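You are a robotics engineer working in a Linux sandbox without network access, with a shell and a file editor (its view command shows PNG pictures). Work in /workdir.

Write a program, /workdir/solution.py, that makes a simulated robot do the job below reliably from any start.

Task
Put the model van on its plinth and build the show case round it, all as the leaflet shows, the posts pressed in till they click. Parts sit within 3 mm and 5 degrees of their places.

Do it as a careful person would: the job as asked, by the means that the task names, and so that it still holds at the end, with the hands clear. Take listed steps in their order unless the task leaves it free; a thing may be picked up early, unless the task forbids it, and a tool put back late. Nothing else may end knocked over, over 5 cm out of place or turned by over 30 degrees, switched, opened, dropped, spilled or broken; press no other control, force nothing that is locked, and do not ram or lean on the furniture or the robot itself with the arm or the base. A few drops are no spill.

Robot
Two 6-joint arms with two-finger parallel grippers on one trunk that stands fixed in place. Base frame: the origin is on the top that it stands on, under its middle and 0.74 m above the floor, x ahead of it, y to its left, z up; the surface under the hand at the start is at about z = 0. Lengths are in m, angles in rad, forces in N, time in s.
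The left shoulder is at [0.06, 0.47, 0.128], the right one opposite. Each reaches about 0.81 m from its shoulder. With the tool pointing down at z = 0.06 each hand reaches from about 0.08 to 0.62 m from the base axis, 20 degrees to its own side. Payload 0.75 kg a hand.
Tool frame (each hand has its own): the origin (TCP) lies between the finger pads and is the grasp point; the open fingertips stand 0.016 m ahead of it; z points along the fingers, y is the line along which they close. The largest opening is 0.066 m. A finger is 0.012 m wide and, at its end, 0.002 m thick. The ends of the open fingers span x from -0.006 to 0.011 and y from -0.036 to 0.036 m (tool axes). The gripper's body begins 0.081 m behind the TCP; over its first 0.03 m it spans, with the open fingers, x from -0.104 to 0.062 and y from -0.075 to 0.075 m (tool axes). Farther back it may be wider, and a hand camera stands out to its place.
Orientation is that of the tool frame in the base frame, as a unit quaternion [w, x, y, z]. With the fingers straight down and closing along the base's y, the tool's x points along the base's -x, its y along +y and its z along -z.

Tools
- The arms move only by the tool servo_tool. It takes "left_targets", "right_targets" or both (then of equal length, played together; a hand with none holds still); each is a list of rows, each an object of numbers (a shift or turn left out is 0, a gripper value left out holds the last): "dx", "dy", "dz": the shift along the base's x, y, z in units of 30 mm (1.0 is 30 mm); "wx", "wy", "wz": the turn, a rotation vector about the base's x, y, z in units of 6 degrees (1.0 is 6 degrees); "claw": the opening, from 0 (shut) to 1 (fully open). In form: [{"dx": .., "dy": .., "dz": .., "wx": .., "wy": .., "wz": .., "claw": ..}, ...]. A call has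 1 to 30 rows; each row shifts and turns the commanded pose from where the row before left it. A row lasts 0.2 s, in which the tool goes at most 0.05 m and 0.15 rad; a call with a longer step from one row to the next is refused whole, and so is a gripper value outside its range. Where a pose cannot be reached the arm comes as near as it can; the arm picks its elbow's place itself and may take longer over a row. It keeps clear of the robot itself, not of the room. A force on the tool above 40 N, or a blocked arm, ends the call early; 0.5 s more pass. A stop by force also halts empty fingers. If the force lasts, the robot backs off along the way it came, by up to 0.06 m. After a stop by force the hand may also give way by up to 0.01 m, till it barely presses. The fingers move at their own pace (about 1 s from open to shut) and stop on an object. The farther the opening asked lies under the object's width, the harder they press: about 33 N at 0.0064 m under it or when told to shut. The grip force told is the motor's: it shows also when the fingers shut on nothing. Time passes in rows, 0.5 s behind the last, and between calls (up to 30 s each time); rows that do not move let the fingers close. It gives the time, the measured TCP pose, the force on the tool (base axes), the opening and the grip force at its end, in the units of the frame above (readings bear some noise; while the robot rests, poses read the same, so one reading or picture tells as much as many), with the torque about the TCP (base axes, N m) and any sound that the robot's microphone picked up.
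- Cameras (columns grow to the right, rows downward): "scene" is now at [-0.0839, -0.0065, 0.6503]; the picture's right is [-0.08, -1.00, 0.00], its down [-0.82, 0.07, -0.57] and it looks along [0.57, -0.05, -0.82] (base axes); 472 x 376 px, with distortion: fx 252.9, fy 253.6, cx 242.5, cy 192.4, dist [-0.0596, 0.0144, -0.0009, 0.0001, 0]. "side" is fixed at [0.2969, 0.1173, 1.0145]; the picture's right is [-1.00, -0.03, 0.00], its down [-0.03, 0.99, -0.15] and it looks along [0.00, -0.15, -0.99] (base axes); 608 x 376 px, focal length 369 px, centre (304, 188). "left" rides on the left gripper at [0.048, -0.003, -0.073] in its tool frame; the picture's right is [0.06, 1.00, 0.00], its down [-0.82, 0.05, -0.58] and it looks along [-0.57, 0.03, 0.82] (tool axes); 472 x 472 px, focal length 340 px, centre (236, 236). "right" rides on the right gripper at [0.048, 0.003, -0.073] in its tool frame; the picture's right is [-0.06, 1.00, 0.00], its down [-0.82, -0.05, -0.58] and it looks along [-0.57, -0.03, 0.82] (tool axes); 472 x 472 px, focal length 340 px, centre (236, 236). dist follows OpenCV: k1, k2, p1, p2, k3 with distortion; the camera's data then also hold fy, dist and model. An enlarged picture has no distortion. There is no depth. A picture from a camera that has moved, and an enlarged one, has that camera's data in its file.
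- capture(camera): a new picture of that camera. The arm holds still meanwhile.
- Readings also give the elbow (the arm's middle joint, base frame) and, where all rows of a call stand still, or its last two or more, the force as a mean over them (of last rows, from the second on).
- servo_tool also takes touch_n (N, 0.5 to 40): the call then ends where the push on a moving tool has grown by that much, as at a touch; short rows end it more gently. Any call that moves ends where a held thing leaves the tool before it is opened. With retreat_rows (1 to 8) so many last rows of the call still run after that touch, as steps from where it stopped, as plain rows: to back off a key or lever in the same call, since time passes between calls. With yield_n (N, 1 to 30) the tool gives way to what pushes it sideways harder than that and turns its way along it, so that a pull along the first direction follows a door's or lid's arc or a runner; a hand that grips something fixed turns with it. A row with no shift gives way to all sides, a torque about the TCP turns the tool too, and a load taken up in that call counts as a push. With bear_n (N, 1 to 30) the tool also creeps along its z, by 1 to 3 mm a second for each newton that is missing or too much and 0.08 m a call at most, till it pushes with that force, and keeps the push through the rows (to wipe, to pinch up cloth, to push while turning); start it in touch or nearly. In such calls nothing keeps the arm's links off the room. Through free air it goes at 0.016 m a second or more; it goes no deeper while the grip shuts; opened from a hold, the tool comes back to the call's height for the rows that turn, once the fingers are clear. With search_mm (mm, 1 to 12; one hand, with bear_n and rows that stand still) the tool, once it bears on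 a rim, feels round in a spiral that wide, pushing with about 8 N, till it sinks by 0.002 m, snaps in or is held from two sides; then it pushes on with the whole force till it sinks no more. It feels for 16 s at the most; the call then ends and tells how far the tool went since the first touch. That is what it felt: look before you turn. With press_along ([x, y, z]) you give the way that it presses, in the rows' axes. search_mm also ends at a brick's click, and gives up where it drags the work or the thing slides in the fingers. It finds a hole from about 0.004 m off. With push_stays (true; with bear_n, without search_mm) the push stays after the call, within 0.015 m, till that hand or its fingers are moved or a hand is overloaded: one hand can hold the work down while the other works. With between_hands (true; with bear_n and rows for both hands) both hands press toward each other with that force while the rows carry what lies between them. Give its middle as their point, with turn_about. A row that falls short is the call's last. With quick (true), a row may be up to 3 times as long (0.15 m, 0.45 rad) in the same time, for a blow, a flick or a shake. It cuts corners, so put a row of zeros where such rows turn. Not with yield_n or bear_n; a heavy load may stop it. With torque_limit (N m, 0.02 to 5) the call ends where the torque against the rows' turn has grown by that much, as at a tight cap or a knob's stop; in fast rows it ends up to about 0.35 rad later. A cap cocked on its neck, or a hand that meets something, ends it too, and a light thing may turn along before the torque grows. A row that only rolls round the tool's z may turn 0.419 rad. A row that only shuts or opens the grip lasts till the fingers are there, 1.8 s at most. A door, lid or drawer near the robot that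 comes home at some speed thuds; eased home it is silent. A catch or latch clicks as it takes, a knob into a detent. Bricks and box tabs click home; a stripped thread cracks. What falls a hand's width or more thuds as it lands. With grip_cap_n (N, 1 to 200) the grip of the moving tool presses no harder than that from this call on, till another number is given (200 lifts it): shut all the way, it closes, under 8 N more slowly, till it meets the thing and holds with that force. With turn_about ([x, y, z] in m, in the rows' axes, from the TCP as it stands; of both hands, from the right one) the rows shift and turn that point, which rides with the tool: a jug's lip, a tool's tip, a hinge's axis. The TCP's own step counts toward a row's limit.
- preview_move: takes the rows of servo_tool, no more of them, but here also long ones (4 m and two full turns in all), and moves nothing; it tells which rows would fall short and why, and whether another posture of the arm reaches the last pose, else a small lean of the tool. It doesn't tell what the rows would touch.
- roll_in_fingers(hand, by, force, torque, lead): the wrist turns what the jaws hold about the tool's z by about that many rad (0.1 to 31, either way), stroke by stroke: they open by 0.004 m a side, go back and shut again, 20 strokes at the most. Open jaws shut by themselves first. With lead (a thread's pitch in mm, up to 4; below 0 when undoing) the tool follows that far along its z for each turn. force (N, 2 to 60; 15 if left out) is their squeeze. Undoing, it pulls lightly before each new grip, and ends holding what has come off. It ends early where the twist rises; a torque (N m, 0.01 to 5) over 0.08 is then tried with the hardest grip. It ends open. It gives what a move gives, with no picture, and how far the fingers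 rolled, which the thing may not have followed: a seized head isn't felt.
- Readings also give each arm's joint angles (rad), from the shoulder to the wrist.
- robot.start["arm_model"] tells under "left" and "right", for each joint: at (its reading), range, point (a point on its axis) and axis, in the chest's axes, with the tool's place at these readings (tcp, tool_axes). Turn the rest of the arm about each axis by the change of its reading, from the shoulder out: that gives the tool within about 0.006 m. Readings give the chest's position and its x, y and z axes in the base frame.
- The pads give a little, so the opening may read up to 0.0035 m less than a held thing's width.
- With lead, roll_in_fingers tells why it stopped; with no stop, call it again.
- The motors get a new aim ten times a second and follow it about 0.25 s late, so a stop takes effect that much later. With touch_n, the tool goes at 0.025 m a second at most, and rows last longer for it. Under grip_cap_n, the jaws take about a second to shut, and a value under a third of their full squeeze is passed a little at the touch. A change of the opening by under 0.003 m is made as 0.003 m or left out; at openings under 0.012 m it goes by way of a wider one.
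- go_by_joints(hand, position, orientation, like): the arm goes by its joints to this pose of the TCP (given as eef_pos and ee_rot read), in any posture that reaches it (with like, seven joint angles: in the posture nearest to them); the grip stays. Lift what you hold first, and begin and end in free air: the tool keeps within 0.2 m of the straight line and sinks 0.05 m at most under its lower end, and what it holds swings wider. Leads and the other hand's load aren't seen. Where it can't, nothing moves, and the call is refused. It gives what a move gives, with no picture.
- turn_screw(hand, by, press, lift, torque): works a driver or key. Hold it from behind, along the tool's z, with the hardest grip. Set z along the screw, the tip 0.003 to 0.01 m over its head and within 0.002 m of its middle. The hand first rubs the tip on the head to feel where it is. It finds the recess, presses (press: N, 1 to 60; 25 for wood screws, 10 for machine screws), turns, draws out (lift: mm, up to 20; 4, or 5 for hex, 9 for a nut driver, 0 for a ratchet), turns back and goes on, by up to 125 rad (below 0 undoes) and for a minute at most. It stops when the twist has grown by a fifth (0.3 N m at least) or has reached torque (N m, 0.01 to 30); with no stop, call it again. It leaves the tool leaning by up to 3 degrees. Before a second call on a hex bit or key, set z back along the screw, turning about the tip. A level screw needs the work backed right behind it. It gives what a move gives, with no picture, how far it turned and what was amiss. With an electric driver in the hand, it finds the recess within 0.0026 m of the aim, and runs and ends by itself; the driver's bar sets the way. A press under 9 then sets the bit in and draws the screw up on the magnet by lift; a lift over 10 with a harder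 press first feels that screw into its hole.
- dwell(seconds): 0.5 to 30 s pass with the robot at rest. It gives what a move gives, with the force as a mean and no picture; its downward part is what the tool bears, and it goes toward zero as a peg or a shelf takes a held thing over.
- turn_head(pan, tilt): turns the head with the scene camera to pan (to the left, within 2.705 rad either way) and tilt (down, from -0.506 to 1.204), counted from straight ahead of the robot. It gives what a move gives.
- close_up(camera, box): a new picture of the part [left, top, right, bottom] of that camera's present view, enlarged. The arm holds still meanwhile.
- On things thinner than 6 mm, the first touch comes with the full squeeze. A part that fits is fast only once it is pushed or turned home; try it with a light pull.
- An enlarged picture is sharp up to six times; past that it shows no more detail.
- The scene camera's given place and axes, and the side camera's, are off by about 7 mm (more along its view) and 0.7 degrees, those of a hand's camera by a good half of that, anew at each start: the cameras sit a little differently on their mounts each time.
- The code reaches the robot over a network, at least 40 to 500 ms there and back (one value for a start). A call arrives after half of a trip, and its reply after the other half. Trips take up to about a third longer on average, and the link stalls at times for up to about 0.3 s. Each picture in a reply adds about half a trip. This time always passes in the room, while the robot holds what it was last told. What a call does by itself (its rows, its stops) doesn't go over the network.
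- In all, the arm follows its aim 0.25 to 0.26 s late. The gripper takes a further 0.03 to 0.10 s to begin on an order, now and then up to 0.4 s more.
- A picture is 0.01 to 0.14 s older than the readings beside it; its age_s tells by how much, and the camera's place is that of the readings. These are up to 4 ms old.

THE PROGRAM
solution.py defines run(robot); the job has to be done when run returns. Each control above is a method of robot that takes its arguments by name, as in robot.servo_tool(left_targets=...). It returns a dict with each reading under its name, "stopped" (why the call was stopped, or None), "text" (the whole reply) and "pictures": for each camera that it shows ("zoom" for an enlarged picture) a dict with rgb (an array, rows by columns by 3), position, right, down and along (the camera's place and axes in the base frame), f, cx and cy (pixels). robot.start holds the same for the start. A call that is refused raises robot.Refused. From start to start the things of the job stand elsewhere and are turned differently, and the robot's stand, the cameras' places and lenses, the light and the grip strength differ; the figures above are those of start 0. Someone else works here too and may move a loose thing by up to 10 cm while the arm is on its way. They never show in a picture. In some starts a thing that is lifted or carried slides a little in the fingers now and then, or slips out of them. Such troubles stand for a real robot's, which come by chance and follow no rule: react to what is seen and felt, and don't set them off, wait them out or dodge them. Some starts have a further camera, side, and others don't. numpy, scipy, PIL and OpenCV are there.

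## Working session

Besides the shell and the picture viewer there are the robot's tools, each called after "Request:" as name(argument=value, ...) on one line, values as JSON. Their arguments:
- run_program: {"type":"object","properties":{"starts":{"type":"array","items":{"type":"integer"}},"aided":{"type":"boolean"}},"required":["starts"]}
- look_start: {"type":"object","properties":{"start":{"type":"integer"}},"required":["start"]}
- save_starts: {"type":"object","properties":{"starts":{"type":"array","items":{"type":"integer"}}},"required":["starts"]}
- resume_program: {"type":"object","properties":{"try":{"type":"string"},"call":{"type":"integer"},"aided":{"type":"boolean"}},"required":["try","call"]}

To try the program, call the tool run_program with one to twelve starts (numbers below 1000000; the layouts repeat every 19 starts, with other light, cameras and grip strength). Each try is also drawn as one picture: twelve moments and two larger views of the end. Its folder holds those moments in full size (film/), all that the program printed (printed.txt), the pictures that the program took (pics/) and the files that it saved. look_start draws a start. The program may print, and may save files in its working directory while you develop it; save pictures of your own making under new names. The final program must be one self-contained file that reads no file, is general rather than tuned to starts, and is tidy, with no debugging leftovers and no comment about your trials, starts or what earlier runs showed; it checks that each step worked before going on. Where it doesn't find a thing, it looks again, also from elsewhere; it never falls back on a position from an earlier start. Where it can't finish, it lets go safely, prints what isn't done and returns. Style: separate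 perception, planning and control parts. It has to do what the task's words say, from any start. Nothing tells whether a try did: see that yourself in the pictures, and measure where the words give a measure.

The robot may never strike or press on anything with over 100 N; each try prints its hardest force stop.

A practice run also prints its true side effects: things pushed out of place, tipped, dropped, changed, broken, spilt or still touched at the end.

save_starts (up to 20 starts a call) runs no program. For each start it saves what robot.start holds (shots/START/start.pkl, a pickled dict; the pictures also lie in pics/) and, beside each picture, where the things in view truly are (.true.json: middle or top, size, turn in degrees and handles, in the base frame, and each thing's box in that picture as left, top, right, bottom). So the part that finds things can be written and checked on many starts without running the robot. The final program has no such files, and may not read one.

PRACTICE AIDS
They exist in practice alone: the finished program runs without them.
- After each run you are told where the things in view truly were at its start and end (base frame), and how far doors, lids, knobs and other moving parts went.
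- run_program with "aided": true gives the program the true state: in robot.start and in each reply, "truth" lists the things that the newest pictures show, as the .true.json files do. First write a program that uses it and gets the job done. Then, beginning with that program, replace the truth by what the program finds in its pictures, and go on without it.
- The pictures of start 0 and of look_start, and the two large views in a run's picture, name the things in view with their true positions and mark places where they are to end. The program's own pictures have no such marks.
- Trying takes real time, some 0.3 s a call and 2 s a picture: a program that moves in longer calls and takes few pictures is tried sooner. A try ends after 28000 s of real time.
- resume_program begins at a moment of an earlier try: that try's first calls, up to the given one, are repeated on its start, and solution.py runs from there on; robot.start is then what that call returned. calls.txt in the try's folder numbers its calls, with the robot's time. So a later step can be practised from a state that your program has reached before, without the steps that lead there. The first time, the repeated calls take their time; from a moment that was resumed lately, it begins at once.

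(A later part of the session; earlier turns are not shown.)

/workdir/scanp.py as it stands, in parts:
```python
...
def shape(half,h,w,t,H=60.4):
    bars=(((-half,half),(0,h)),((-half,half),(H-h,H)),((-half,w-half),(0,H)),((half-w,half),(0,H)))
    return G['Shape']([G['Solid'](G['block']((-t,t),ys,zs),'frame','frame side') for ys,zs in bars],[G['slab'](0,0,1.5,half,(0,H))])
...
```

Request:
run_program(starts=[7,10,16,100,101,102,103,104,105,106,107,108])

```text
start 7: the program ran to its end; ended at 887 s after 776 calls; force stops 0; side effects: none; picture: runs/023_start7/film.png
truly, at the start (base frame, m): model van middle [0.46, -0.07, 0.032], turned -87.0 degrees; long pane middle [0.368, -0.306, 0.04], turned -90.0 degrees; short pane middle [0.28, -0.248, 0.04], turned -90.0 degrees; long pane middle [0.453, -0.306, 0.04], turned -90.0 degrees; short pane middle [0.28, -0.37, 0.04], turned -90.0 degrees; case lid middle [0.263, 0.254, 0.023], turned -63.0 degrees; corner post middle [0.428, 0.241, 0.045], turned -90.0 degrees; corner post middle [0.428, 0.191, 0.045], turned -90.0 degrees; corner post middle [0.428, 0.141, 0.045], turned -90.0 degrees; corner post middle [0.428, 0.091, 0.045], turned -90.0 degrees; model plinth middle [0.338, -0.07, 0.018], turned -90.0 degrees; case board middle [0.358, -0.07, 0.011], turned -90.0 degrees; case leaflet middle [0.623, -0.067, 0.133], turned -90.0 degrees; orange t-shirt middle [0.531, -0.551, 0.044], its own corners (two of the hem, then the upper outer ends) [[0.523, -0.458, 0.003], [0.549, -0.562, 0.002], [0.402, -0.471, 0.012], [0.59, -0.483, 0.001]], the middle of its top edge [0.499, -0.662, 0.005], 12% lying open
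truly, at the end (base frame, m): model van middle [0.339, -0.068, 0.049], turned -90.0 degrees; long pane middle [0.383, -0.069, 0.059], turned -90.0 degrees; short pane middle [0.337, 0.011, 0.059], turned 0.0 degrees; long pane middle [0.292, -0.069, 0.059], turned -90.0 degrees; short pane middle [0.338, -0.149, 0.059], turned -180.0 degrees; case lid middle [0.338, -0.069, 0.099], turned -90.0 degrees; corner post middle [0.293, -0.15, 0.054], turned -90.0 degrees; corner post middle [0.292, 0.01, 0.054], turned -89.0 degrees; corner post middle [0.382, 0.011, 0.054], turned -90.0 degrees; corner post middle [0.383, -0.149, 0.054], turned -90.0 degrees; polishing cloth middle [0.315, 0.457, 0.019], its own corners [[0.46, 0.417, 0.001], [0.338, 0.406, 0.001], [0.221, 0.558, 0.018], [0.314, 0.42, 0.042]], 23% lying open; orange t-shirt middle [0.531, -0.551, 0.044], its own corners (two of the hem, then the upper outer ends) [[0.523, -0.458, 0.003], [0.549, -0.562, 0.002], [0.402, -0.471, 0.012], [0.59, -0.483, 0.001]], the middle of its top edge [0.499, -0.662, 0.005], 12% lying open
The show case is built.

start 10: the program ran to its end; ended at 1108 s after 769 calls; force stops 0; side effects: none; picture: runs/023_start10/film.png
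truly, at the start (base frame, m): model van middle [0.442, -0.074, 0.032], turned -82.0 degrees; long pane middle [0.368, -0.256, 0.04], turned -90.0 degrees; short pane middle [0.28, -0.198, 0.04], turned -90.0 degrees; long pane middle [0.453, -0.256, 0.04], turned -90.0 degrees; short pane middle [0.28, -0.32, 0.04], turned -90.0 degrees; case lid middle [0.229, 0.248, 0.023], turned 45.0 degrees; corner post middle [0.428, 0.291, 0.045], turned -90.0 degrees; corner post middle [0.428, 0.241, 0.045], turned -90.0 degrees; corner post middle [0.428, 0.191, 0.045], turned -90.0 degrees; corner post middle [0.428, 0.141, 0.045], turned -90.0 degrees; model plinth middle [0.338, -0.02, 0.018], turned -90.0 degrees; case board middle [0.358, -0.02, 0.011], turned -90.0 degrees; case leaflet middle [0.631, -0.054, 0.133], turned -90.0 degrees; orange t-shirt middle [0.531, -0.502, 0.044], its own corners (two of the hem, then the upper outer ends) [[0.523, -0.408, 0.003], [0.549, -0.512, 0.002], [0.402, -0.421, 0.012], [0.59, -0.433, 0.001]], the middle of its top edge [0.499, -0.612, 0.005], 12% lying open; polishing cloth middle [0.315, 0.507, 0.019], its own corners [[0.46, 0.467, 0.001], [0.338, 0.456, 0.001], [0.221, 0.608, 0.018], [0.314, 0.469, 0.042]], 23% lying open
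truly, at the end (base frame, m): model van middle [0.338, -0.019, 0.049], turned -90.0 degrees; long pane middle [0.382, -0.02, 0.059], turned -90.0 degrees; short pane middle [0.338, -0.1, 0.059], turned 180.0 degrees; long pane middle [0.293, -0.02, 0.059], turned -90.0 degrees; short pane middle [0.338, 0.06, 0.059], turned -180.0 degrees; case lid middle [0.338, -0.021, 0.099], turned 90.0 degrees; corner post middle [0.383, -0.1, 0.054], turned -90.0 degrees; corner post middle [0.293, 0.06, 0.054], turned -90.0 degrees; corner post middle [0.383, 0.06, 0.054], turned -90.0 degrees; corner post middle [0.293, -0.1, 0.054], turned -90.0 degrees; polishing cloth middle [0.315, 0.507, 0.019], its own corners [[0.46, 0.467, 0.001], [0.338, 0.456, 0.001], [0.221, 0.608, 0.018], [0.314, 0.469, 0.042]], 23% lying open; orange t-shirt middle [0.531, -0.502, 0.044], its own corners (two of the hem, then the upper outer ends) [[0.523, -0.408, 0.003], [0.549, -0.512, 0.002], [0.402, -0.421, 0.012], [0.59, -0.433, 0.001]], the middle of its top edge [0.499, -0.612, 0.005], 12% lying open; model plinth middle [0.338, -0.02, 0.018], turned -90.0 degrees
The show case is built.

start 16: the program ran to its end; ended at 1153 s after 942 calls; force stops 0; side effects: none; picture: runs/023_start16/film.png
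truly, at the start (base frame, m): model van middle [0.498, -0.003, 0.028], turned -92.0 degrees; long pane middle [0.368, -0.256, 0.04], turned -90.0 degrees; short pane middle [0.28, -0.198, 0.04], turned -90.0 degrees; long pane middle [0.453, -0.256, 0.04], turned -90.0 degrees; short pane middle [0.28, -0.32, 0.04], turned -90.0 degrees; case lid middle [0.306, 0.252, 0.023], turned 100.0 degrees; corner post middle [0.428, 0.291, 0.045], turned -90.0 degrees; corner post middle [0.428, 0.241, 0.045], turned -90.0 degrees; corner post middle [0.428, 0.191, 0.045], turned -90.0 degrees; corner post middle [0.428, 0.141, 0.045], turned -90.0 degrees; model plinth middle [0.338, -0.02, 0.018], turned -90.0 degrees; case board middle [0.358, -0.02, 0.011], turned -90.0 degrees; case leaflet middle [0.634, -0.011, 0.133], turned -90.0 degrees; orange t-shirt middle [0.531, -0.501, 0.044], its own corners (two of the hem, then the upper outer ends) [[0.523, -0.408, 0.003], [0.549, -0.512, 0.002], [0.402, -0.421, 0.012], [0.59, -0.433, 0.001]], the middle of its top edge [0.499, -0.612, 0.005], 12% lying open; polishing cloth middle [0.315, 0.507, 0.019], its own corners [[0.46, 0.467, 0.001], [0.338, 0.456, 0.001], [0.221, 0.608, 0.018], [0.314, 0.47, 0.042]], 23% lying open
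truly, at the end (base frame, m): model van middle [0.338, -0.018, 0.049], turned -90.0 degrees; long pane middle [0.383, -0.019, 0.059], turned -90.0 degrees; short pane middle [0.338, -0.099, 0.059], turned -180.0 degrees; long pane middle [0.293, -0.019, 0.059], turned -90.0 degrees; short pane middle [0.338, 0.061, 0.059], turned -180.0 degrees; case lid middle [0.339, -0.019, 0.099], turned 90.0 degrees; corner post middle [0.383, -0.099, 0.054], turned -90.0 degrees; corner post middle [0.383, 0.061, 0.054], turned -90.0 degrees; corner post middle [0.293, 0.06, 0.054], turned -89.0 degrees; corner post middle [0.293, -0.099, 0.054], turned -90.0 degrees; polishing cloth middle [0.315, 0.507, 0.019], its own corners [[0.46, 0.467, 0.001], [0.338, 0.456, 0.001], [0.221, 0.608, 0.018], [0.314, 0.47, 0.042]], 23% lying open; orange t-shirt middle [0.531, -0.501, 0.044], its own corners (two of the hem, then the upper outer ends) [[0.523, -0.408, 0.003], [0.549, -0.512, 0.002], [0.402, -0.421, 0.012], [0.59, -0.433, 0.001]], the middle of its top edge [0.499, -0.612, 0.005], 12% lying open; model plinth middle [0.338, -0.019, 0.018], turned -90.0 degrees
van: it is lost from sight; looking again
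van: it is lost from sight; looking again
van: it is lost from sight; looking again
van: it is lost from sight; looking again
van: it is lost from sight; looking again
The show case is built.

start 100: the program ran to its end; ended at 969 s after 827 calls; force stops 0; side effects: none; picture: runs/023_start100/film.png
truly, at the start (base frame, m): model van middle [0.518, 0.289, 0.027], turned 167.0 degrees; long pane middle [0.368, -0.256, 0.04], turned -90.0 degrees; short pane middle [0.28, -0.198, 0.04], turned -90.0 degrees; long pane middle [0.453, -0.256, 0.04], turned -90.0 degrees; short pane middle [0.28, -0.32, 0.04], turned -90.0 degrees; case lid middle [0.215, 0.194, 0.023], turned 33.0 degrees; corner post middle [0.428, 0.291, 0.045], turned -90.0 degrees; corner post middle [0.428, 0.241, 0.045], turned -90.0 degrees; corner post middle [0.428, 0.191, 0.045], turned -90.0 degrees; corner post middle [0.428, 0.141, 0.045], turned -90.0 degrees; model plinth middle [0.338, -0.02, 0.018], turned -90.0 degrees; case board middle [0.358, -0.02, 0.011], turned -90.0 degrees; case leaflet middle [0.619, -0.01, 0.133], turned -89.0 degrees; polishing cloth middle [0.315, 0.507, 0.019], its own corners [[0.46, 0.467, 0.001], [0.338, 0.456, 0.001], [0.221, 0.608, 0.018], [0.314, 0.47, 0.042]], 23% lying open
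truly, at the end (base frame, m): model van middle [0.337, -0.02, 0.049], turned -89.0 degrees; long pane middle [0.381, -0.02, 0.059], turned -90.0 degrees; short pane middle [0.336, -0.099, 0.059], turned 180.0 degrees; long pane middle [0.291, -0.019, 0.059], turned -90.0 degrees; short pane middle [0.336, 0.06, 0.059], turned -180.0 degrees; case lid middle [0.337, -0.021, 0.099], turned 90.0 degrees; corner post middle [0.381, -0.1, 0.054], turned -90.0 degrees; corner post middle [0.381, 0.06, 0.054], turned -90.0 degrees; corner post middle [0.291, 0.061, 0.054], turned -90.0 degrees; corner post middle [0.291, -0.099, 0.054], turned -91.0 degrees; polishing cloth middle [0.315, 0.507, 0.019], its own corners [[0.46, 0.467, 0.001], [0.338, 0.456, 0.001], [0.221, 0.608, 0.018], [0.314, 0.47, 0.042]], 23% lying open; orange t-shirt middle [0.531, -0.501, 0.044], its own corners (two of the hem, then the upper outer ends) [[0.523, -0.408, 0.003], [0.549, -0.512, 0.002], [0.402, -0.421, 0.012], [0.59, -0.433, 0.001]], the middle of its top edge [0.499, -0.612, 0.005], 12% lying open; model plinth middle [0.336, -0.02, 0.018], turned -90.0 degrees
The show case is built.

start 101: the program ran to its end; ended at 883 s after 817 calls; force stops 0; side effects: none; picture: runs/023_start101/film.png
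truly, at the start (base frame, m): model van middle [0.46, -0.07, 0.032], turned -87.0 degrees; long pane middle [0.368, -0.306, 0.04], turned -90.0 degrees; short pane middle [0.28, -0.248, 0.04], turned -90.0 degrees; long pane middle [0.453, -0.306, 0.04], turned -90.0 degrees; short pane middle [0.28, -0.37, 0.04], turned -90.0 degrees; case lid middle [0.248, 0.199, 0.023], turned 140.0 degrees; corner post middle [0.428, 0.241, 0.045], turned -90.0 degrees; corner post middle [0.428, 0.191, 0.045], turned -90.0 degrees; corner post middle [0.428, 0.141, 0.045], turned -90.0 degrees; corner post middle [0.428, 0.091, 0.045], turned -90.0 degrees; model plinth middle [0.338, -0.07, 0.018], turned -90.0 degrees; case board middle [0.358, -0.07, 0.011], turned -90.0 degrees; case leaflet middle [0.626, -0.067, 0.133], turned -90.0 degrees
truly, at the end (base frame, m): model van middle [0.336, -0.07, 0.049], turned -90.0 degrees; long pane middle [0.381, -0.07, 0.059], turned -90.0 degrees; short pane middle [0.336, 0.01, 0.059], turned 0.0 degrees; long pane middle [0.292, -0.069, 0.059], turned -90.0 degrees; short pane middle [0.337, -0.15, 0.059], turned -180.0 degrees; case lid middle [0.335, -0.069, 0.099], turned 90.0 degrees; corner post middle [0.291, -0.15, 0.054], turned -91.0 degrees; corner post middle [0.291, 0.01, 0.054], turned -90.0 degrees; corner post middle [0.381, 0.01, 0.054], turned -90.0 degrees; corner post middle [0.381, -0.15, 0.054], turned -90.0 degrees; polishing cloth middle [0.315, 0.457, 0.019], its own corners [[0.46, 0.417, 0.001], [0.338, 0.406, 0.001], [0.221, 0.558, 0.018], [0.314, 0.42, 0.042]], 23% lying open; orange t-shirt middle [0.531, -0.551, 0.044], its own corners (two of the hem, then the upper outer ends) [[0.523,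 -0.458, 0.003], [0.549, -0.562, 0.002], [0.402, -0.471, 0.012], [0.59, -0.483, 0.001]], the middle of its top edge [0.499, -0.662, 0.005], 12% lying open
The show case is built.

start 102: the program ran to its end; ended at 941 s after 835 calls; force stops 0; side effects: none; picture: runs/023_start102/film.png
truly, at the start (base frame, m): model van middle [0.46, -0.07, 0.032], turned -87.0 degrees; long pane middle [0.368, -0.306, 0.04], turned -90.0 degrees; short pane middle [0.28, -0.248, 0.04], turned -90.0 degrees; long pane middle [0.453, -0.306, 0.04], turned -90.0 degrees; short pane middle [0.28, -0.37, 0.04], turned -90.0 degrees; case lid middle [0.263, 0.254, 0.023], turned -63.0 degrees; corner post middle [0.428, 0.241, 0.045], turned -90.0 degrees; corner post middle [0.428, 0.191, 0.045], turned -90.0 degrees; corner post middle [0.428, 0.141, 0.045], turned -90.0 degrees; corner post middle [0.428, 0.091, 0.045], turned -90.0 degrees; model plinth middle [0.338, -0.07, 0.018], turned -90.0 degrees; case board middle [0.358, -0.07, 0.011], turned -90.0 degrees; case leaflet middle [0.623, -0.067, 0.133], turned -90.0 degrees; polishing cloth middle [0.315, 0.457, 0.019], its own corners [[0.46, 0.417, 0.001], [0.338, 0.406, 0.001], [0.221, 0.558, 0.018], [0.314, 0.42, 0.042]], 23% lying open
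truly, at the end (base frame, m): model van middle [0.338, -0.069, 0.049], turned -90.0 degrees; long pane middle [0.382, -0.069, 0.059], turned -90.0 degrees; short pane middle [0.337, 0.011, 0.059], turned 0.0 degrees; long pane middle [0.292, -0.069, 0.059], turned -90.0 degrees; short pane middle [0.338, -0.149, 0.059], turned -180.0 degrees; case lid middle [0.337, -0.07, 0.099], turned -90.0 degrees; corner post middle [0.292, -0.149, 0.054], turned -90.0 degrees; corner post middle [0.292, 0.011, 0.054], turned -90.0 degrees; corner post middle [0.382, 0.011, 0.054], turned -90.0 degrees; corner post middle [0.382, -0.149, 0.054], turned -90.0 degrees; polishing cloth middle [0.315, 0.457, 0.019], its own corners [[0.46, 0.417, 0.001], [0.338, 0.406, 0.001], [0.221, 0.558, 0.018], [0.314, 0.42, 0.042]], 23% lying open; orange t-shirt middle [0.531, -0.551, 0.044], its own corners (two of the hem, then the upper outer ends) [[0.523, -0.458, 0.003], [0.549, -0.562, 0.002], [0.402, -0.471, 0.012], [0.59, -0.483, 0.001]], the middle of its top edge [0.499, -0.662, 0.005], 12% lying open
The show case is built.

start 103: the program ran to its end; ended at 1064 s after 832 calls; force stops 0; side effects: none; picture: runs/023_start103/film.png
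truly, at the start (base frame, m): model van middle [0.448, -0.06, 0.032], turned 96.0 degrees; long pane middle [0.368, -0.256, 0.04], turned -90.0 degrees; short pane middle [0.28, -0.198, 0.04], turned -90.0 degrees; long pane middle [0.453, -0.256, 0.04], turned -90.0 degrees; short pane middle [0.28, -0.32, 0.04], turned -90.0 degrees; case lid middle [0.235, 0.227, 0.023], turned -153.0 degrees; corner post middle [0.428, 0.291, 0.045], turned -90.0 degrees; corner post middle [0.428, 0.241, 0.045], turned -90.0 degrees; corner post middle [0.428, 0.191, 0.045], turned -90.0 degrees; corner post middle [0.428, 0.141, 0.045], turned -90.0 degrees; model plinth middle [0.338, -0.02, 0.018], turned -90.0 degrees; case board middle [0.358, -0.02, 0.011], turned -90.0 degrees; case leaflet middle [0.63, -0.101, 0.133], turned -92.0 degrees; polishing cloth middle [0.315, 0.507, 0.019], its own corners [[0.46, 0.467, 0.001], [0.338, 0.456, 0.001], [0.221, 0.608, 0.018], [0.314, 0.469, 0.042]], 23% lying open; orange t-shirt middle [0.531, -0.502, 0.044], its own corners (two of the hem, then the upper outer ends) [[0.523, -0.408, 0.003], [0.549, -0.512, 0.002], [0.402, -0.421, 0.012], [0.59, -0.433, 0.001]], the middle of its top edge [0.499, -0.612, 0.005], 12% lying open
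truly, at the end (base frame, m): model van middle [0.336, -0.02, 0.049], turned -90.0 degrees; long pane middle [0.381, -0.019, 0.059], turned -90.0 degrees; short pane middle [0.335, -0.099, 0.059], turned 180.0 degrees; long pane middle [0.291, -0.019, 0.059], turned -90.0 degrees; short pane middle [0.337, 0.06, 0.059], turned 180.0 degrees; case lid middle [0.337, -0.02, 0.099], turned -91.0 degrees; corner post middle [0.381, -0.1, 0.054], turned -90.0 degrees; corner post middle [0.292, 0.061, 0.054], turned -90.0 degrees; corner post middle [0.382, 0.06, 0.054], turned -90.0 degrees; corner post middle [0.291, -0.099, 0.054], turned -90.0 degrees; polishing cloth middle [0.315, 0.507, 0.019], its own corners [[0.46, 0.467, 0.001], [0.338, 0.456, 0.001], [0.221, 0.608, 0.018], [0.314, 0.469, 0.042]], 23% lying open; orange t-shirt middle [0.531, -0.502, 0.044], its own corners (two of the hem, then the upper outer ends) [[0.523, -0.408, 0.003], [0.549, -0.512, 0.002], [0.402, -0.421, 0.012], [0.59, -0.433, 0.001]], the middle of its top edge [0.499, -0.612, 0.005], 12% lying open; model plinth middle [0.336, -0.019, 0.018], turned -90.0 degrees
The show case is built.

start 104: the program ran to its end; ended at 1108 s after 875 calls; force stops 0; side effects: none; picture: runs/023_start104/film.png
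truly, at the start (base frame, m): model van middle [0.453, -0.019, 0.032], turned 73.0 degrees; long pane middle [0.368, -0.206, 0.04], turned -90.0 degrees; short pane middle [0.28, -0.148, 0.04], turned -90.0 degrees; long pane middle [0.453, -0.206, 0.04], turned -90.0 degrees; short pane middle [0.28, -0.27, 0.04], turned -90.0 degrees; case lid middle [0.268, 0.227, 0.023], turned 5.0 degrees; corner post middle [0.428, 0.341, 0.045], turned -90.0 degrees; corner post middle [0.428, 0.291, 0.045], turned -90.0 degrees; corner post middle [0.428, 0.241, 0.045], turned -90.0 degrees; corner post middle [0.428, 0.191, 0.045], turned -90.0 degrees; model plinth middle [0.338, 0.03, 0.018], turned -90.0 degrees; case board middle [0.358, 0.03, 0.011], turned -90.0 degrees; case leaflet middle [0.633, 0.03, 0.133], turned -90.0 degrees; polishing cloth middle [0.315, 0.557, 0.019], its own corners [[0.46, 0.517, 0.001], [0.338, 0.506, 0.001], [0.221, 0.658, 0.018], [0.314, 0.52, 0.042]], 23% lying open; orange t-shirt middle [0.531, -0.451, 0.044], its own corners (two of the hem, then the upper outer ends) [[0.523, -0.358, 0.003], [0.549, -0.462, 0.002], [0.402, -0.371, 0.012], [0.59, -0.383, 0.001]], the middle of its top edge [0.499, -0.562, 0.005], 12% lying open
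truly, at the end (base frame, m): model van middle [0.338, 0.031, 0.049], turned -90.0 degrees; long pane middle [0.291, 0.03, 0.059], turned -90.0 degrees; short pane middle [0.337, 0.11, 0.059], turned 0.0 degrees; long pane middle [0.382, 0.03, 0.059], turned -90.0 degrees; short pane middle [0.337, -0.049, 0.059], turned 180.0 degrees; case lid middle [0.336, 0.031, 0.099], turned 90.0 degrees; corner post middle [0.382, 0.11, 0.054], turned -90.0 degrees; corner post middle [0.292, 0.11, 0.054], turned -90.0 degrees; corner post middle [0.292, -0.05, 0.054], turned -90.0 degrees; corner post middle [0.382, -0.05, 0.054], turned -90.0 degrees; polishing cloth middle [0.315, 0.557, 0.019], its own corners [[0.46, 0.517, 0.001], [0.338, 0.506, 0.001], [0.221, 0.658, 0.018], [0.314, 0.52, 0.042]], 23% lying open; orange t-shirt middle [0.531, -0.451, 0.044], its own corners (two of the hem, then the upper outer ends) [[0.523, -0.358, 0.003], [0.549, -0.462, 0.002], [0.402, -0.371, 0.012], [0.59, -0.383, 0.001]], the middle of its top edge [0.499, -0.562, 0.005], 12% lying open
The show case is built.

start 105: the program ran to its end; ended at 426 s after 279 calls; force stops 0; side effects: none; picture: runs/023_start105/film.png
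truly, at the start (base frame, m): model van middle [0.442, -0.074, 0.032], turned -82.0 degrees; long pane middle [0.368, -0.256, 0.04], turned -90.0 degrees; short pane middle [0.28, -0.198, 0.04], turned -90.0 degrees; long pane middle [0.453, -0.256, 0.04], turned -90.0 degrees; short pane middle [0.28, -0.32, 0.04], turned -90.0 degrees; case lid middle [0.229, 0.248, 0.023], turned 45.0 degrees; corner post middle [0.428, 0.291, 0.045], turned -90.0 degrees; corner post middle [0.428, 0.241, 0.045], turned -90.0 degrees; corner post middle [0.428, 0.191, 0.045], turned -90.0 degrees; corner post middle [0.428, 0.141, 0.045], turned -90.0 degrees; model plinth middle [0.338, -0.02, 0.018], turned -90.0 degrees; case board middle [0.358, -0.02, 0.011], turned -90.0 degrees; case leaflet middle [0.631, -0.054, 0.133], turned -90.0 degrees; orange t-shirt middle [0.531, -0.502, 0.044], its own corners (two of the hem, then the upper outer ends) [[0.523, -0.408, 0.003], [0.549, -0.512, 0.002], [0.402, -0.421, 0.012], [0.59, -0.433, 0.001]], the middle of its top edge [0.499, -0.612, 0.005], 12% lying open; polishing cloth middle [0.315, 0.507, 0.019], its own corners [[0.46, 0.467, 0.001], [0.338, 0.456, 0.001], [0.221, 0.608, 0.018], [0.314, 0.469, 0.042]], 23% lying open
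truly, at the end (base frame, m): model van middle [0.337, -0.02, 0.049], turned -90.0 degrees; long pane middle [0.368, -0.256, 0.04], turned -90.0 degrees; short pane middle [0.279, -0.198, 0.04], turned -90.0 degrees; long pane middle [0.453, -0.255, 0.04], turned -90.0 degrees; short pane middle [0.28, -0.32, 0.04], turned -90.0 degrees; case lid middle [0.227, 0.248, 0.023], turned 45.0 degrees; corner post middle [0.375, -0.125, 0.03], turned -90.0 degrees; corner post middle [0.426, 0.242, 0.045], turned -90.0 degrees; corner post middle [0.426, 0.192, 0.045], turned -90.0 degrees; corner post middle [0.426, 0.142, 0.045], turned -90.0 degrees; polishing cloth middle [0.315, 0.507, 0.019], its own corners [[0.46, 0.467, 0.001], [0.338, 0.456, 0.001], [0.221, 0.608, 0.018], [0.314, 0.469, 0.042]], 23% lying open; orange t-shirt middle [0.531, -0.502, 0.044], its own corners (two of the hem, then the upper outer ends) [[0.523, -0.408, 0.003], [0.549, -0.512, 0.002], [0.402, -0.421, 0.012], [0.59, -0.433, 0.001]], the middle of its top edge [0.499, -0.612, 0.005], 12% lying open; model plinth middle [0.337, -0.02, 0.018], turned -90.0 degrees
back right post: it is lost from sight; looking again
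back right post: it is lost from sight; looking again
back right post: it is lost from sight; looking again
back right post: it is lost from sight; looking again
back right post: it is lost from sight; looking again
back right post: it is lost from sight; looking again
Giving up: the back right post couldn't be set.
Not done: back right post, front right post, back left post, front left post, back pane, left pane, right pane, front pane, lid.

start 106: the program ran to its end; ended at 1013 s after 844 calls; force stops 0; side effects: none; picture: runs/023_start106/film.png
truly, at the start (base frame, m): model van middle [0.46, -0.02, 0.032], turned -87.0 degrees; long pane middle [0.368, -0.256, 0.04], turned -90.0 degrees; short pane middle [0.28, -0.198, 0.04], turned -90.0 degrees; long pane middle [0.453, -0.256, 0.04], turned -90.0 degrees; short pane middle [0.28, -0.32, 0.04], turned -90.0 degrees; case lid middle [0.236, 0.192, 0.023], turned -131.0 degrees; corner post middle [0.428, 0.291, 0.045], turned -90.0 degrees; corner post middle [0.428, 0.241, 0.045], turned -90.0 degrees; corner post middle [0.428, 0.191, 0.045], turned -90.0 degrees; corner post middle [0.428, 0.141, 0.045], turned -90.0 degrees; model plinth middle [0.338, -0.02, 0.018], turned -90.0 degrees; case board middle [0.358, -0.02, 0.011], turned -90.0 degrees; case leaflet middle [0.624, -0.13, 0.133], turned -92.0 degrees
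truly, at the end (base frame, m): model van middle [0.337, -0.02, 0.049], turned -90.0 degrees; long pane middle [0.381, -0.02, 0.059], turned -90.0 degrees; short pane middle [0.337, -0.099, 0.059], turned -180.0 degrees; long pane middle [0.291, -0.019, 0.059], turned -90.0 degrees; short pane middle [0.336, 0.061, 0.059], turned -180.0 degrees; case lid middle [0.336, -0.02, 0.099], turned -90.0 degrees; corner post middle [0.382, -0.1, 0.054], turned -90.0 degrees; corner post middle [0.291, 0.06, 0.054], turned -90.0 degrees; corner post middle [0.381, 0.06, 0.054], turned -90.0 degrees; corner post middle [0.292, -0.1, 0.054], turned -90.0 degrees; polishing cloth middle [0.315, 0.507, 0.019], its own corners [[0.46, 0.467, 0.001], [0.338, 0.456, 0.001], [0.221, 0.608, 0.018], [0.314, 0.469, 0.042]], 23% lying open; orange t-shirt middle [0.531, -0.502, 0.044], its own corners (two of the hem, then the upper outer ends) [[0.523, -0.408, 0.003], [0.549, -0.512, 0.002], [0.402, -0.421, 0.012], [0.59, -0.433, 0.001]], the middle of its top edge [0.499, -0.612, 0.005], 12% lying open; case leaflet middle [0.624, -0.13, 0.133], turned -92.0 degrees; model plinth middle [0.337, -0.02, 0.018], turned -90.0 degrees
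The show case is built.

start 107: the program ran to its end; ended at 1206 s after 781 calls; force stops 0; side effects: none; picture: runs/023_start107/film.png
truly, at the start (base frame, m): model van middle [0.46, -0.07, 0.032], turned -87.0 degrees; long pane middle [0.368, -0.306, 0.04], turned -90.0 degrees; short pane middle [0.28, -0.248, 0.04], turned -90.0 degrees; long pane middle [0.453, -0.306, 0.04], turned -90.0 degrees; short pane middle [0.28, -0.37, 0.04], turned -90.0 degrees; case lid middle [0.244, 0.177, 0.023], turned 117.0 degrees; corner post middle [0.428, 0.241, 0.045], turned -90.0 degrees; corner post middle [0.428, 0.191, 0.045], turned -90.0 degrees; corner post middle [0.428, 0.141, 0.045], turned -90.0 degrees; corner post middle [0.428, 0.091, 0.045], turned -90.0 degrees; model plinth middle [0.338, -0.07, 0.018], turned -90.0 degrees; case board middle [0.358, -0.07, 0.011], turned -90.0 degrees; case leaflet middle [0.616, -0.053, 0.133], turned -90.0 degrees; polishing cloth middle [0.315, 0.457, 0.019], its own corners [[0.46, 0.417, 0.001], [0.338, 0.406, 0.001], [0.221, 0.558, 0.018], [0.314, 0.42, 0.042]], 23% lying open
truly, at the end (base frame, m): model van middle [0.338, -0.069, 0.049], turned -90.0 degrees; long pane middle [0.382, -0.07, 0.059], turned -90.0 degrees; short pane middle [0.337, 0.01, 0.059], turned 0.0 degrees; long pane middle [0.292, -0.069, 0.059], turned -90.0 degrees; short pane middle [0.338, -0.149, 0.059], turned 180.0 degrees; case lid middle [0.338, -0.069, 0.099], turned 90.0 degrees; corner post middle [0.292, -0.15, 0.054], turned -90.0 degrees; corner post middle [0.292, 0.01, 0.054], turned -90.0 degrees; corner post middle [0.382, 0.01, 0.054], turned -89.0 degrees; corner post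 middle [0.382, -0.15, 0.054], turned -90.0 degrees; polishing cloth middle [0.315, 0.457, 0.019], its own corners [[0.46, 0.417, 0.001], [0.338, 0.406, 0.001], [0.221, 0.558, 0.018], [0.314, 0.42, 0.042]], 23% lying open; orange t-shirt middle [0.531, -0.551, 0.044], its own corners (two of the hem, then the upper outer ends) [[0.523, -0.458, 0.003], [0.549, -0.562, 0.002], [0.402, -0.471, 0.012], [0.59, -0.483, 0.001]], the middle of its top edge [0.499, -0.662, 0.005], 12% lying open
The show case is built.

start 108: the program ran to its end; ended at 1008 s after 855 calls; force stops 0; side effects: none; picture: runs/023_start108/film.png
truly, at the start (base frame, m): model van middle [0.46, -0.02, 0.032], turned -87.0 degrees; long pane middle [0.368, -0.256, 0.04], turned -90.0 degrees; short pane middle [0.28, -0.198, 0.04], turned -90.0 degrees; long pane middle [0.453, -0.256, 0.04], turned -90.0 degrees; short pane middle [0.28, -0.32, 0.04], turned -90.0 degrees; case lid middle [0.268, 0.256, 0.023], turned -91.0 degrees; corner post middle [0.428, 0.291, 0.045], turned -90.0 degrees; corner post middle [0.428, 0.241, 0.045], turned -90.0 degrees; corner post middle [0.428, 0.191, 0.045], turned -90.0 degrees; corner post middle [0.428, 0.141, 0.045], turned -90.0 degrees; model plinth middle [0.338, -0.02, 0.018], turned -90.0 degrees; case board middle [0.358, -0.02, 0.011], turned -90.0 degrees; case leaflet middle [0.625, -0.032, 0.133], turned -92.0 degrees; polishing cloth middle [0.315, 0.507, 0.019], its own corners [[0.46, 0.467, 0.001], [0.338, 0.456, 0.001], [0.221, 0.608, 0.018], [0.314, 0.469, 0.042]], 23% lying open
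truly, at the end (base frame, m): model van middle [0.337, -0.018, 0.049], turned -90.0 degrees; long pane middle [0.38, -0.018, 0.059], turned -90.0 degrees; short pane middle [0.337, -0.097, 0.059], turned -180.0 degrees; long pane middle [0.291, -0.018, 0.059], turned -90.0 degrees; short pane middle [0.336, 0.063, 0.059], turned -180.0 degrees; case lid middle [0.335, -0.017, 0.099], turned -90.0 degrees; corner post middle [0.381, -0.097, 0.054], turned -90.0 degrees; corner post middle [0.38, 0.063, 0.054], turned -90.0 degrees; corner post middle [0.29, 0.062, 0.054], turned -90.0 degrees; corner post middle [0.291, -0.098, 0.054], turned -90.0 degrees; polishing cloth middle [0.315, 0.507, 0.019], its own corners [[0.46, 0.467, 0.001], [0.338, 0.456, 0.001], [0.221, 0.608, 0.018], [0.314, 0.469, 0.042]], 23% lying open; orange t-shirt middle [0.531, -0.502, 0.044], its own corners (two of the hem, then the upper outer ends) [[0.523, -0.408, 0.003], [0.549, -0.512, 0.002], [0.402, -0.421, 0.012], [0.59, -0.433, 0.001]], the middle of its top edge [0.499, -0.612, 0.005], 12% lying open; model plinth middle [0.336, -0.018, 0.018], turned -90.0 degrees
The show case is built.
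```

```bash
cd /workdir; awk '/PICK post/{p=1} p' runs/023_start105/o.txt | grep -v '^ c.* n1 ' | head -42 | cut -c1-230; echo ------; grep -v '^ c.* n1 ' runs/023_start16/o.txt | sed -n 10,32p | cut -c1-230
```

```text
PICK post left cost 2.3 from [90 311 9] toolz [0 -0.62 -0.79]
 c69 r n23 cmd[-12.9 -379.4 151.7 25.4 2.2 -1.5] did[-5.8 -377.4 169.3 27.3 -0.2 -0.2] F[8 0 3] op66.0 
 c71 l n34 cmd[97.7 -58 -138.9 3.1 106.1 144.3] did[94.6 -57.4 -139.2 5.9 111.5 141] F[-8 2 2] op30.0 
#15 look t=113 True [.92/199 .95/23 1.00/25 .93/220] l[6.8 -4 3.8 -1.5 0.2 0.3] part[1 2.1 0.3 1.6 -0.9 0.3]
 c74 l n4 cmd[-3.6 -30.2 -24.1 2.3 -2.5 1] did[-0.8 -31.1 -21.2 2.3 -2.5 1.3] F[1 0 4] op30.0 
#16 look t=118 True [.97/303 1.00/31 .97/333] l[-0.8 0.2 -0.1 0.2 0 0] part[0 0 0.3 0 0.1 -0.1]
 c86 l n2 cmd[0 0 0 0 0 0] did[1 -0.3 -0.2 -0.2 -0.4 -0.1] F[-6 0 0] op13.0 
 c87 l n3 cmd[0.8 -0.1 27.8 0 -0.1 0.2] did[-2.8 1.1 15.8 0.3 2.1 -0.2] F[1 0 -8] op13.0 
 c88 l n2 cmd[3.1 -1.3 12.1 -0.3 -2.1 0.2] did[1.6 -0.9 12.4 -0.2 -1.9 0.2] F[6 0 -6] op13.0 
 c89 l n30 cmd[-43 -396.5 10.7 -3.6 -0.8 0.3] did[-38.5 -391.3 15.3 -1.1 -1.1 0.6] F[-7 10 0] op13.0 off[8.1 0.8 35.1 0.5 -2 0.6]
#17 look t=139 True [.89/399 .89/399 .88/399 .86/373 .84/271 .50/82 .57/78 .50/104 .48/83 .70/102 .83/1218] l[1.8 -0.7 0.9 -0.2 0.3 -0.3] pl[-1.1 0.2 0.2] part[-13.7 0.7 -0.4 -0.4 -3 0.2] off[9.8 11 27.4 3.4 -1.4 -0.3]
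 c94 l n2 cmd[-8.8 -7 1.4 -3.4 1.5 0.1] did[-8 -7 -8.1 -2.6 2.1 0.3] F[8 -11 2] op12.7 off[-0.6 1 19 0.8 0.7 -0.1]
 c95 l n2 cmd[-0.2 -0.2 10.1 -0.8 -0.6 0] did[-1.6 0.2 -2.5 0.2 0 0.1] F[8 -12 -4] op12.7 off[-2.3 1.3 16.5 1 0.7 0]
 c96 l n2 cmd[1.4 -0.4 12.6 -1 -0.7 -0.1] did[0.1 -0.7 11.8 -1 -0.6 -0.1] F[11 -16 -3] op12.7 off[-1.5 -0.6 28.1 -0.1 0.1 0]
#18 look t=160 True [.87/370 .87/370 .87/359 .94/396 .80/323 .73/90 .67/87 .62/109 .71/92 .59/91 .84/1250] l[-0.3 0.3 0 0 -0.1 0.2] pl[-1.3 0.3 0.2] part[0.1 0.3 -0.8 0.1 -0.5 -0.4] off[-1.2 0.5 13.5 0.7 0.2 0.6]
#19 look t=171 True [.86/345 .86/345 .85/333 .85/332 .68/244 .53/90 .64/93 .69/94 .59/85 .53/82 .78/1104] l[0.4 0.1 -0.1 0 0.1 -0.2] pl[-1.4 0.3 0.2] part[-4.5 -0.9 -6.7 0.5 -2.8 0.9] off[1.8 6.6 4.8 2.2 -0.7 -0.5]
 c122 l n3 cmd[0.3 -0.3 24.6 0 0 0.2] did[-1.5 1.7 7.2 1.5 0.6 -0.5] F[-3 5 -5] op12.7 off[-0.2 9.9 12.4 3.7 0 -1.1]
 c123 l n2 cmd[1.4 -2 17.3 -1.5 -0.6 0.5] did[1.3 -0.5 6.7 -0.5 0 0.9] F[6 -9 -5] op12.7 off[0.9 8.9 19 3.2 0 -0.2]
 c124 l n2 cmd[0.2 -1.3 10.5 -1 -0.6 -0.3] did[0.6 -2.5 10.5 -1.2 -0.4 -0.1] F[2 -6 -7] op12.7 off[1.9 5 29.2 2 -0.5 -0.4]
#20 look t=180 True [.90/393 .90/393 .90/393 .94/477 .88/258 .50/119 .61/105 .61/118 .53/134 .48/130 .87/1299] l[-0.1 -0.1 0 0 -0.1 0.2] pl[-1.1 0.2 0.2] part[-1.1 -0.8 0.1 0 -1.2 -0.2] off[3 5 30.8 3 -0.5 -0.2]
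 c129 l n2 cmd[-2.9 -1.6 -1.7 -2.9 0.6 0.1] did[-1.9 -2.1 0.4 -2.6 0.2 0.3] F[15 -21 -3] op12.7 off[0.8 -0.1 30.6 0.3 -0.3 0]
#21 look t=198 True [.87/354 .87/354 .87/343 .92/441 .70/255 .64/97 .62/95 .64/119 .73/102 .54/95 .82/1234] l[0 0.4 -0.3 0 0.1 0] pl[-1.3 0.2 0.2] part[-4.3 -0.4 -2.4 0 -4.1 0.5] off[-0.1 4.7 11.2 4.1 -0.2 -0.5]
#22 look t=206 True [.85/307 .85/307 .84/295 .91/392 .61/193 .76/102 .71/94 .67/92 .63/90 .52/94 .80/1061] l[0.3 0.2 -0.2 0 0 -0.1] pl[-1.3 0.2 0.3] part[0.3 0.6 -0.6 -0.4 0 -0.2] off[-0.8 1.1 -1 0.9 0.6 -0.5]
 c151 l n2 cmd[0 0 0 0 0 0] did[0.5 0.3 -0.5 0 -0.1 0.2] F[5 -6 -2] op29.7 off[-0.8 1.1 -1 0.9 0.6 -0.5]
 c152 l n5 cmd[0.5 -0.7 40.2 -0.1 0 0.2] did[-0.2 0.6 26.1 0.7 0.9 -0.1] F[3 -4 -7] op29.7 off[-0.8 1.1 -1 0.9 0.6 -0.5]
 c153 l n2 cmd[0.3 -0.9 14 -0.7 -0.8 0.1] did[1.8 -0.5 14.4 -0.3 -0.7 0.3] F[3 -3 -7] op29.7 off[-0.8 1.1 -1 0.9 0.6 -0.5]
#23 look t=216 True [.87/386 .88/386 .88/374 .93/628 .71/231 .43/100 .48/110 .47/99 .83/1426] l[-0.3 0.1 0.4 0 0 0] pl[-1.2 0.2 0.3] part[-0.3 0.4 -0.1 -0.5 -0.3 0] off[-1.2 1.6 -1.2 0.4 0.3 -0.5]
END back right post False t=216 [-1.2 1.6 -1.2 0.4 0.3 -0.5]
== saved done at call 157
PRESS back right post
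 c159 l n34 cmd[-45.7 469.5 129.8 21.6 -110.2 -140.3] did[-52.6 466.3 150.6 3.8 116.7 135.3] F[9 -1 4] op65.8 off[-1.2 1.6 -1.2 0.4 0.3 -0.5]
 c160 r n19 cmd[56.3 300.6 -134.1 -42.8 10.6 -37.4] did[53.4 299 -137.3 -37.2 15.7 -41.8] F[-9 -12 -2] op0.0 off[-1.2 1.6 -1.2 0.4 0.3 -0.5]
#24 look t=234 False [.87/386 .86/386 .87/375 .87/263 .94/704 .16/108 .28/104 .88/1471] r[-1.2 0.7 -0.4 -0.4 -0.4 -0.2] pl[-1.3 0.2 0.3] part[0 0 0 0 0 -0] off[-1.3 1.6 -1.2 0.4 0.3 -0.5]
TROUBLE in press it is lost from sight
RECOVER
 c165 r n2 cmd[0 0 0 0 0 0] did[0.2 0.5 0.3 0 -0.1 0] F[-6 -8 -1] op0.0 
 c166 r n5 cmd[-0.1 -0.1 40 0 0 -0.2] did[1.2 1.3 37.3 0.1 -0.1 -0.2] F[-9 -11 -7] op0.0 
 c167 r n18 cmd[-54.7 -302.2 82.9 42.2 -8.5 38.5] did[-49.8 -302.7 88.2 36.6 -13.2 43.4] F[9 -1 4] op66.0 
AUDIT
#25 look t=246 True [.78/204 .78/204 .78/193 .93/344 .63/352 .61/349 .92/395 .92/395 .92/395 .92/395 .84/1331] l[1 0.3 0.7 0 -0.3 -0.1] pl[-0.9 0.3 0] part[0 -0.3 -0.5 -0.5 0 -0.1]
#26 look t=252 False [.88/384 .89/384 .89/384 .97/383 .80/281 .25/100 .39/108 .31/93 .87/1200] l[0.4 0 -0.1 0 0 0] pl[-1 0.3 0.1] part[0 0 0 0 0 -0]
#27 look t=257 False [.89/384 .89/384 .89/384 .96/437 .89/728 .12/102 .16/95 .20/98 .89/1679] r[0.9 0.6 0.2 0 -0.2 0.1] pl[-0.9 0.3 0.2] part[0 0 0 0 0 -0]
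------
#8 look t=23 False [.97/469 .97/469] r[-9 -8 4.9 -5.1 1.7 1.8]
== saved survey at call 19
PICK van right cost 2.6 from [156 18 3] toolz [0 0.5 -0.87]
 c20 r n23 cmd[166.8 347 -149.6 -2.6 -0.8 -3.7] did[168.2 346.5 -150.3 -2.9 -3.8 -3.2] F[-14 -11 -1] op61.9 
#9 look t=30 True [.94/84 .66/123 .89/126 .92/112 .91/210] r[-3.5 -1 -4.6 -0.7 0.1 -0.1] part[-0.4 -0.5 2 -0.3 -1.5 -0.6]
 c23 r n4 cmd[5.8 30.1 -16.5 0.8 -1.1 -0.5] did[5.8 30.6 -19.2 0.7 -1.1 -0.5] F[-15 -13 0] op61.9 
#10 look t=34 True [.97/52 .99/108 .99/160] r[0.3 -0.1 0.3 0 -0.1 0] part[-0.1 0.1 -0.2 0.2 0.2 -0.1]
 c34 r n2 cmd[0 0 0 0 0 0] did[-0.9 1.5 0.6 0.1 0.1 0] F[-7 -6 4] op47.9 
 c35 r n3 cmd[-0.8 0.3 28.2 0.1 0 0.3] did[-0.9 -1 10.7 -1 0.7 -0.2] F[-5 -4 -6] op47.5 
 c36 r n2 cmd[0.7 0.9 17.6 1 -0.7 0.2] did[0.1 0.9 10.4 0.3 -0.3 0.5] F[20 16 -5] op47.5 
 c37 r n16 cmd[-160 -16.1 20.3 -0.1 0.9 1.2] did[-156 -16.7 49.6 2 -1.1 2] F[0 0 3] op47.4 off[5.8 0.5 49.1 1.5 -1.9 -0.2]
#11 look t=50 True [.99/125 1.00/46 .89/473 .33/595 .45/575 .45/568 .45/562 .46/575 .68/1227] r[-0.8 -0.4 -0.6 0.1 0 0.1] pl[0 0.1 0] part[-2.2 -0.4 -1.8 -0.5 -0.7 -0.1] off[5.1 1.2 50.1 2.4 -1.4 0.3]
 c42 r n4 cmd[-4.4 0.2 -29.7 -2.4 1.5 -0.3] did[-5.3 -0.4 -29 -1.9 1.7 -0.2] F[0 1 3] op47.4 off[-1 -0.2 21 0.5 0.3 0.1]
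#12 look t=62 False [.99/134 .94/92 .91/405 .39/710 .40/701 .39/676 .38/710 .41/671 .93/632] r[-0.1 -0.5 -0.3 -0.1 0 0] pl[-0.1 0.1 0] part[0 0 0 0 0 0] off[0.7 -1.2 6.2 -0.1 0.2 -0.3]
TROUBLE in put it is lost from sight
TROUBLE in install it is lost from sight
RECOVER
 c52 r n3 cmd[-1 0.4 28.4 0.2 0.1 0.3] did[-0.7 -3.4 9 -1.6 1.1 -0.3] F[2 2 -10] op47.3 
 c53 r n2 cmd[0.6 3.2 19.4 1.6 -1.1 0.4] did[1.6 4 18.6 1.2 -0.9 0.3] F[2 3 -10] op47.3 
 c54 r n3 cmd[-1 0.2 -12.9 0.4 -0.4 0.1] did[0.3 3.3 -2.6 1.3 -1.1 0.4] F[7 9 -2] op47.3 off[2.3 3.2 31.3 0.8 -0.7 0]
#13 look t=72 True [.99/120 1.00/52 .87/518 .43/631 .46/607 .45/607 .45/603 .46/606 .66/1319] r[0.2 -0.1 0.3 0 0 0] pl[-0.1 0.1 0] part[-0.4 0.1 0.3 -0.4 -0.9 -0.2] off[2.1 3.7 31.5 1.8 -0.5 0.4]
 c59 r n2 cmd[-2.2 -2.6 -10.8 -1.7 0.6 -0.4] did[-2.3 -2.4 -3.6 -0.7 0.2 -0.5] F[3 3 0] op47.3 off[-0.2 0.9 27.8 1 -0.3 0]
#14 look t=87 False [.98/134 .93/95 .91/394 .41/596 .40/705 .44/631 .43/707 .43/729 .92/625] r[-0.1 0 0 0 0 0] pl[-0.2 0.1 0] part[0 0 0 0 0 -0] off[-0.6 0.7 6.6 0.3 -0.1 0.4]
```

```bash
cd /workdir && python - <<'EOF'
import cv2,numpy as np,glob
ims=[cv2.imread(glob.glob(f'runs/023_start105/L0{k:02d}_*.jpg')[0]) for k in (17,19,22)]+[cv2.imread(glob.glob(f'runs/023_start16/L0{k:02d}_*.jpg')[0]) for k in (11,)]
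w=max(i.shape[1] for i in ims)
cv2.imwrite('pics/a.png',np.vstack([np.pad(i,((0,0),(0,w-i.shape[1]),(0,0))) for i in ims]))
EOF
```

```text
(no output)
```

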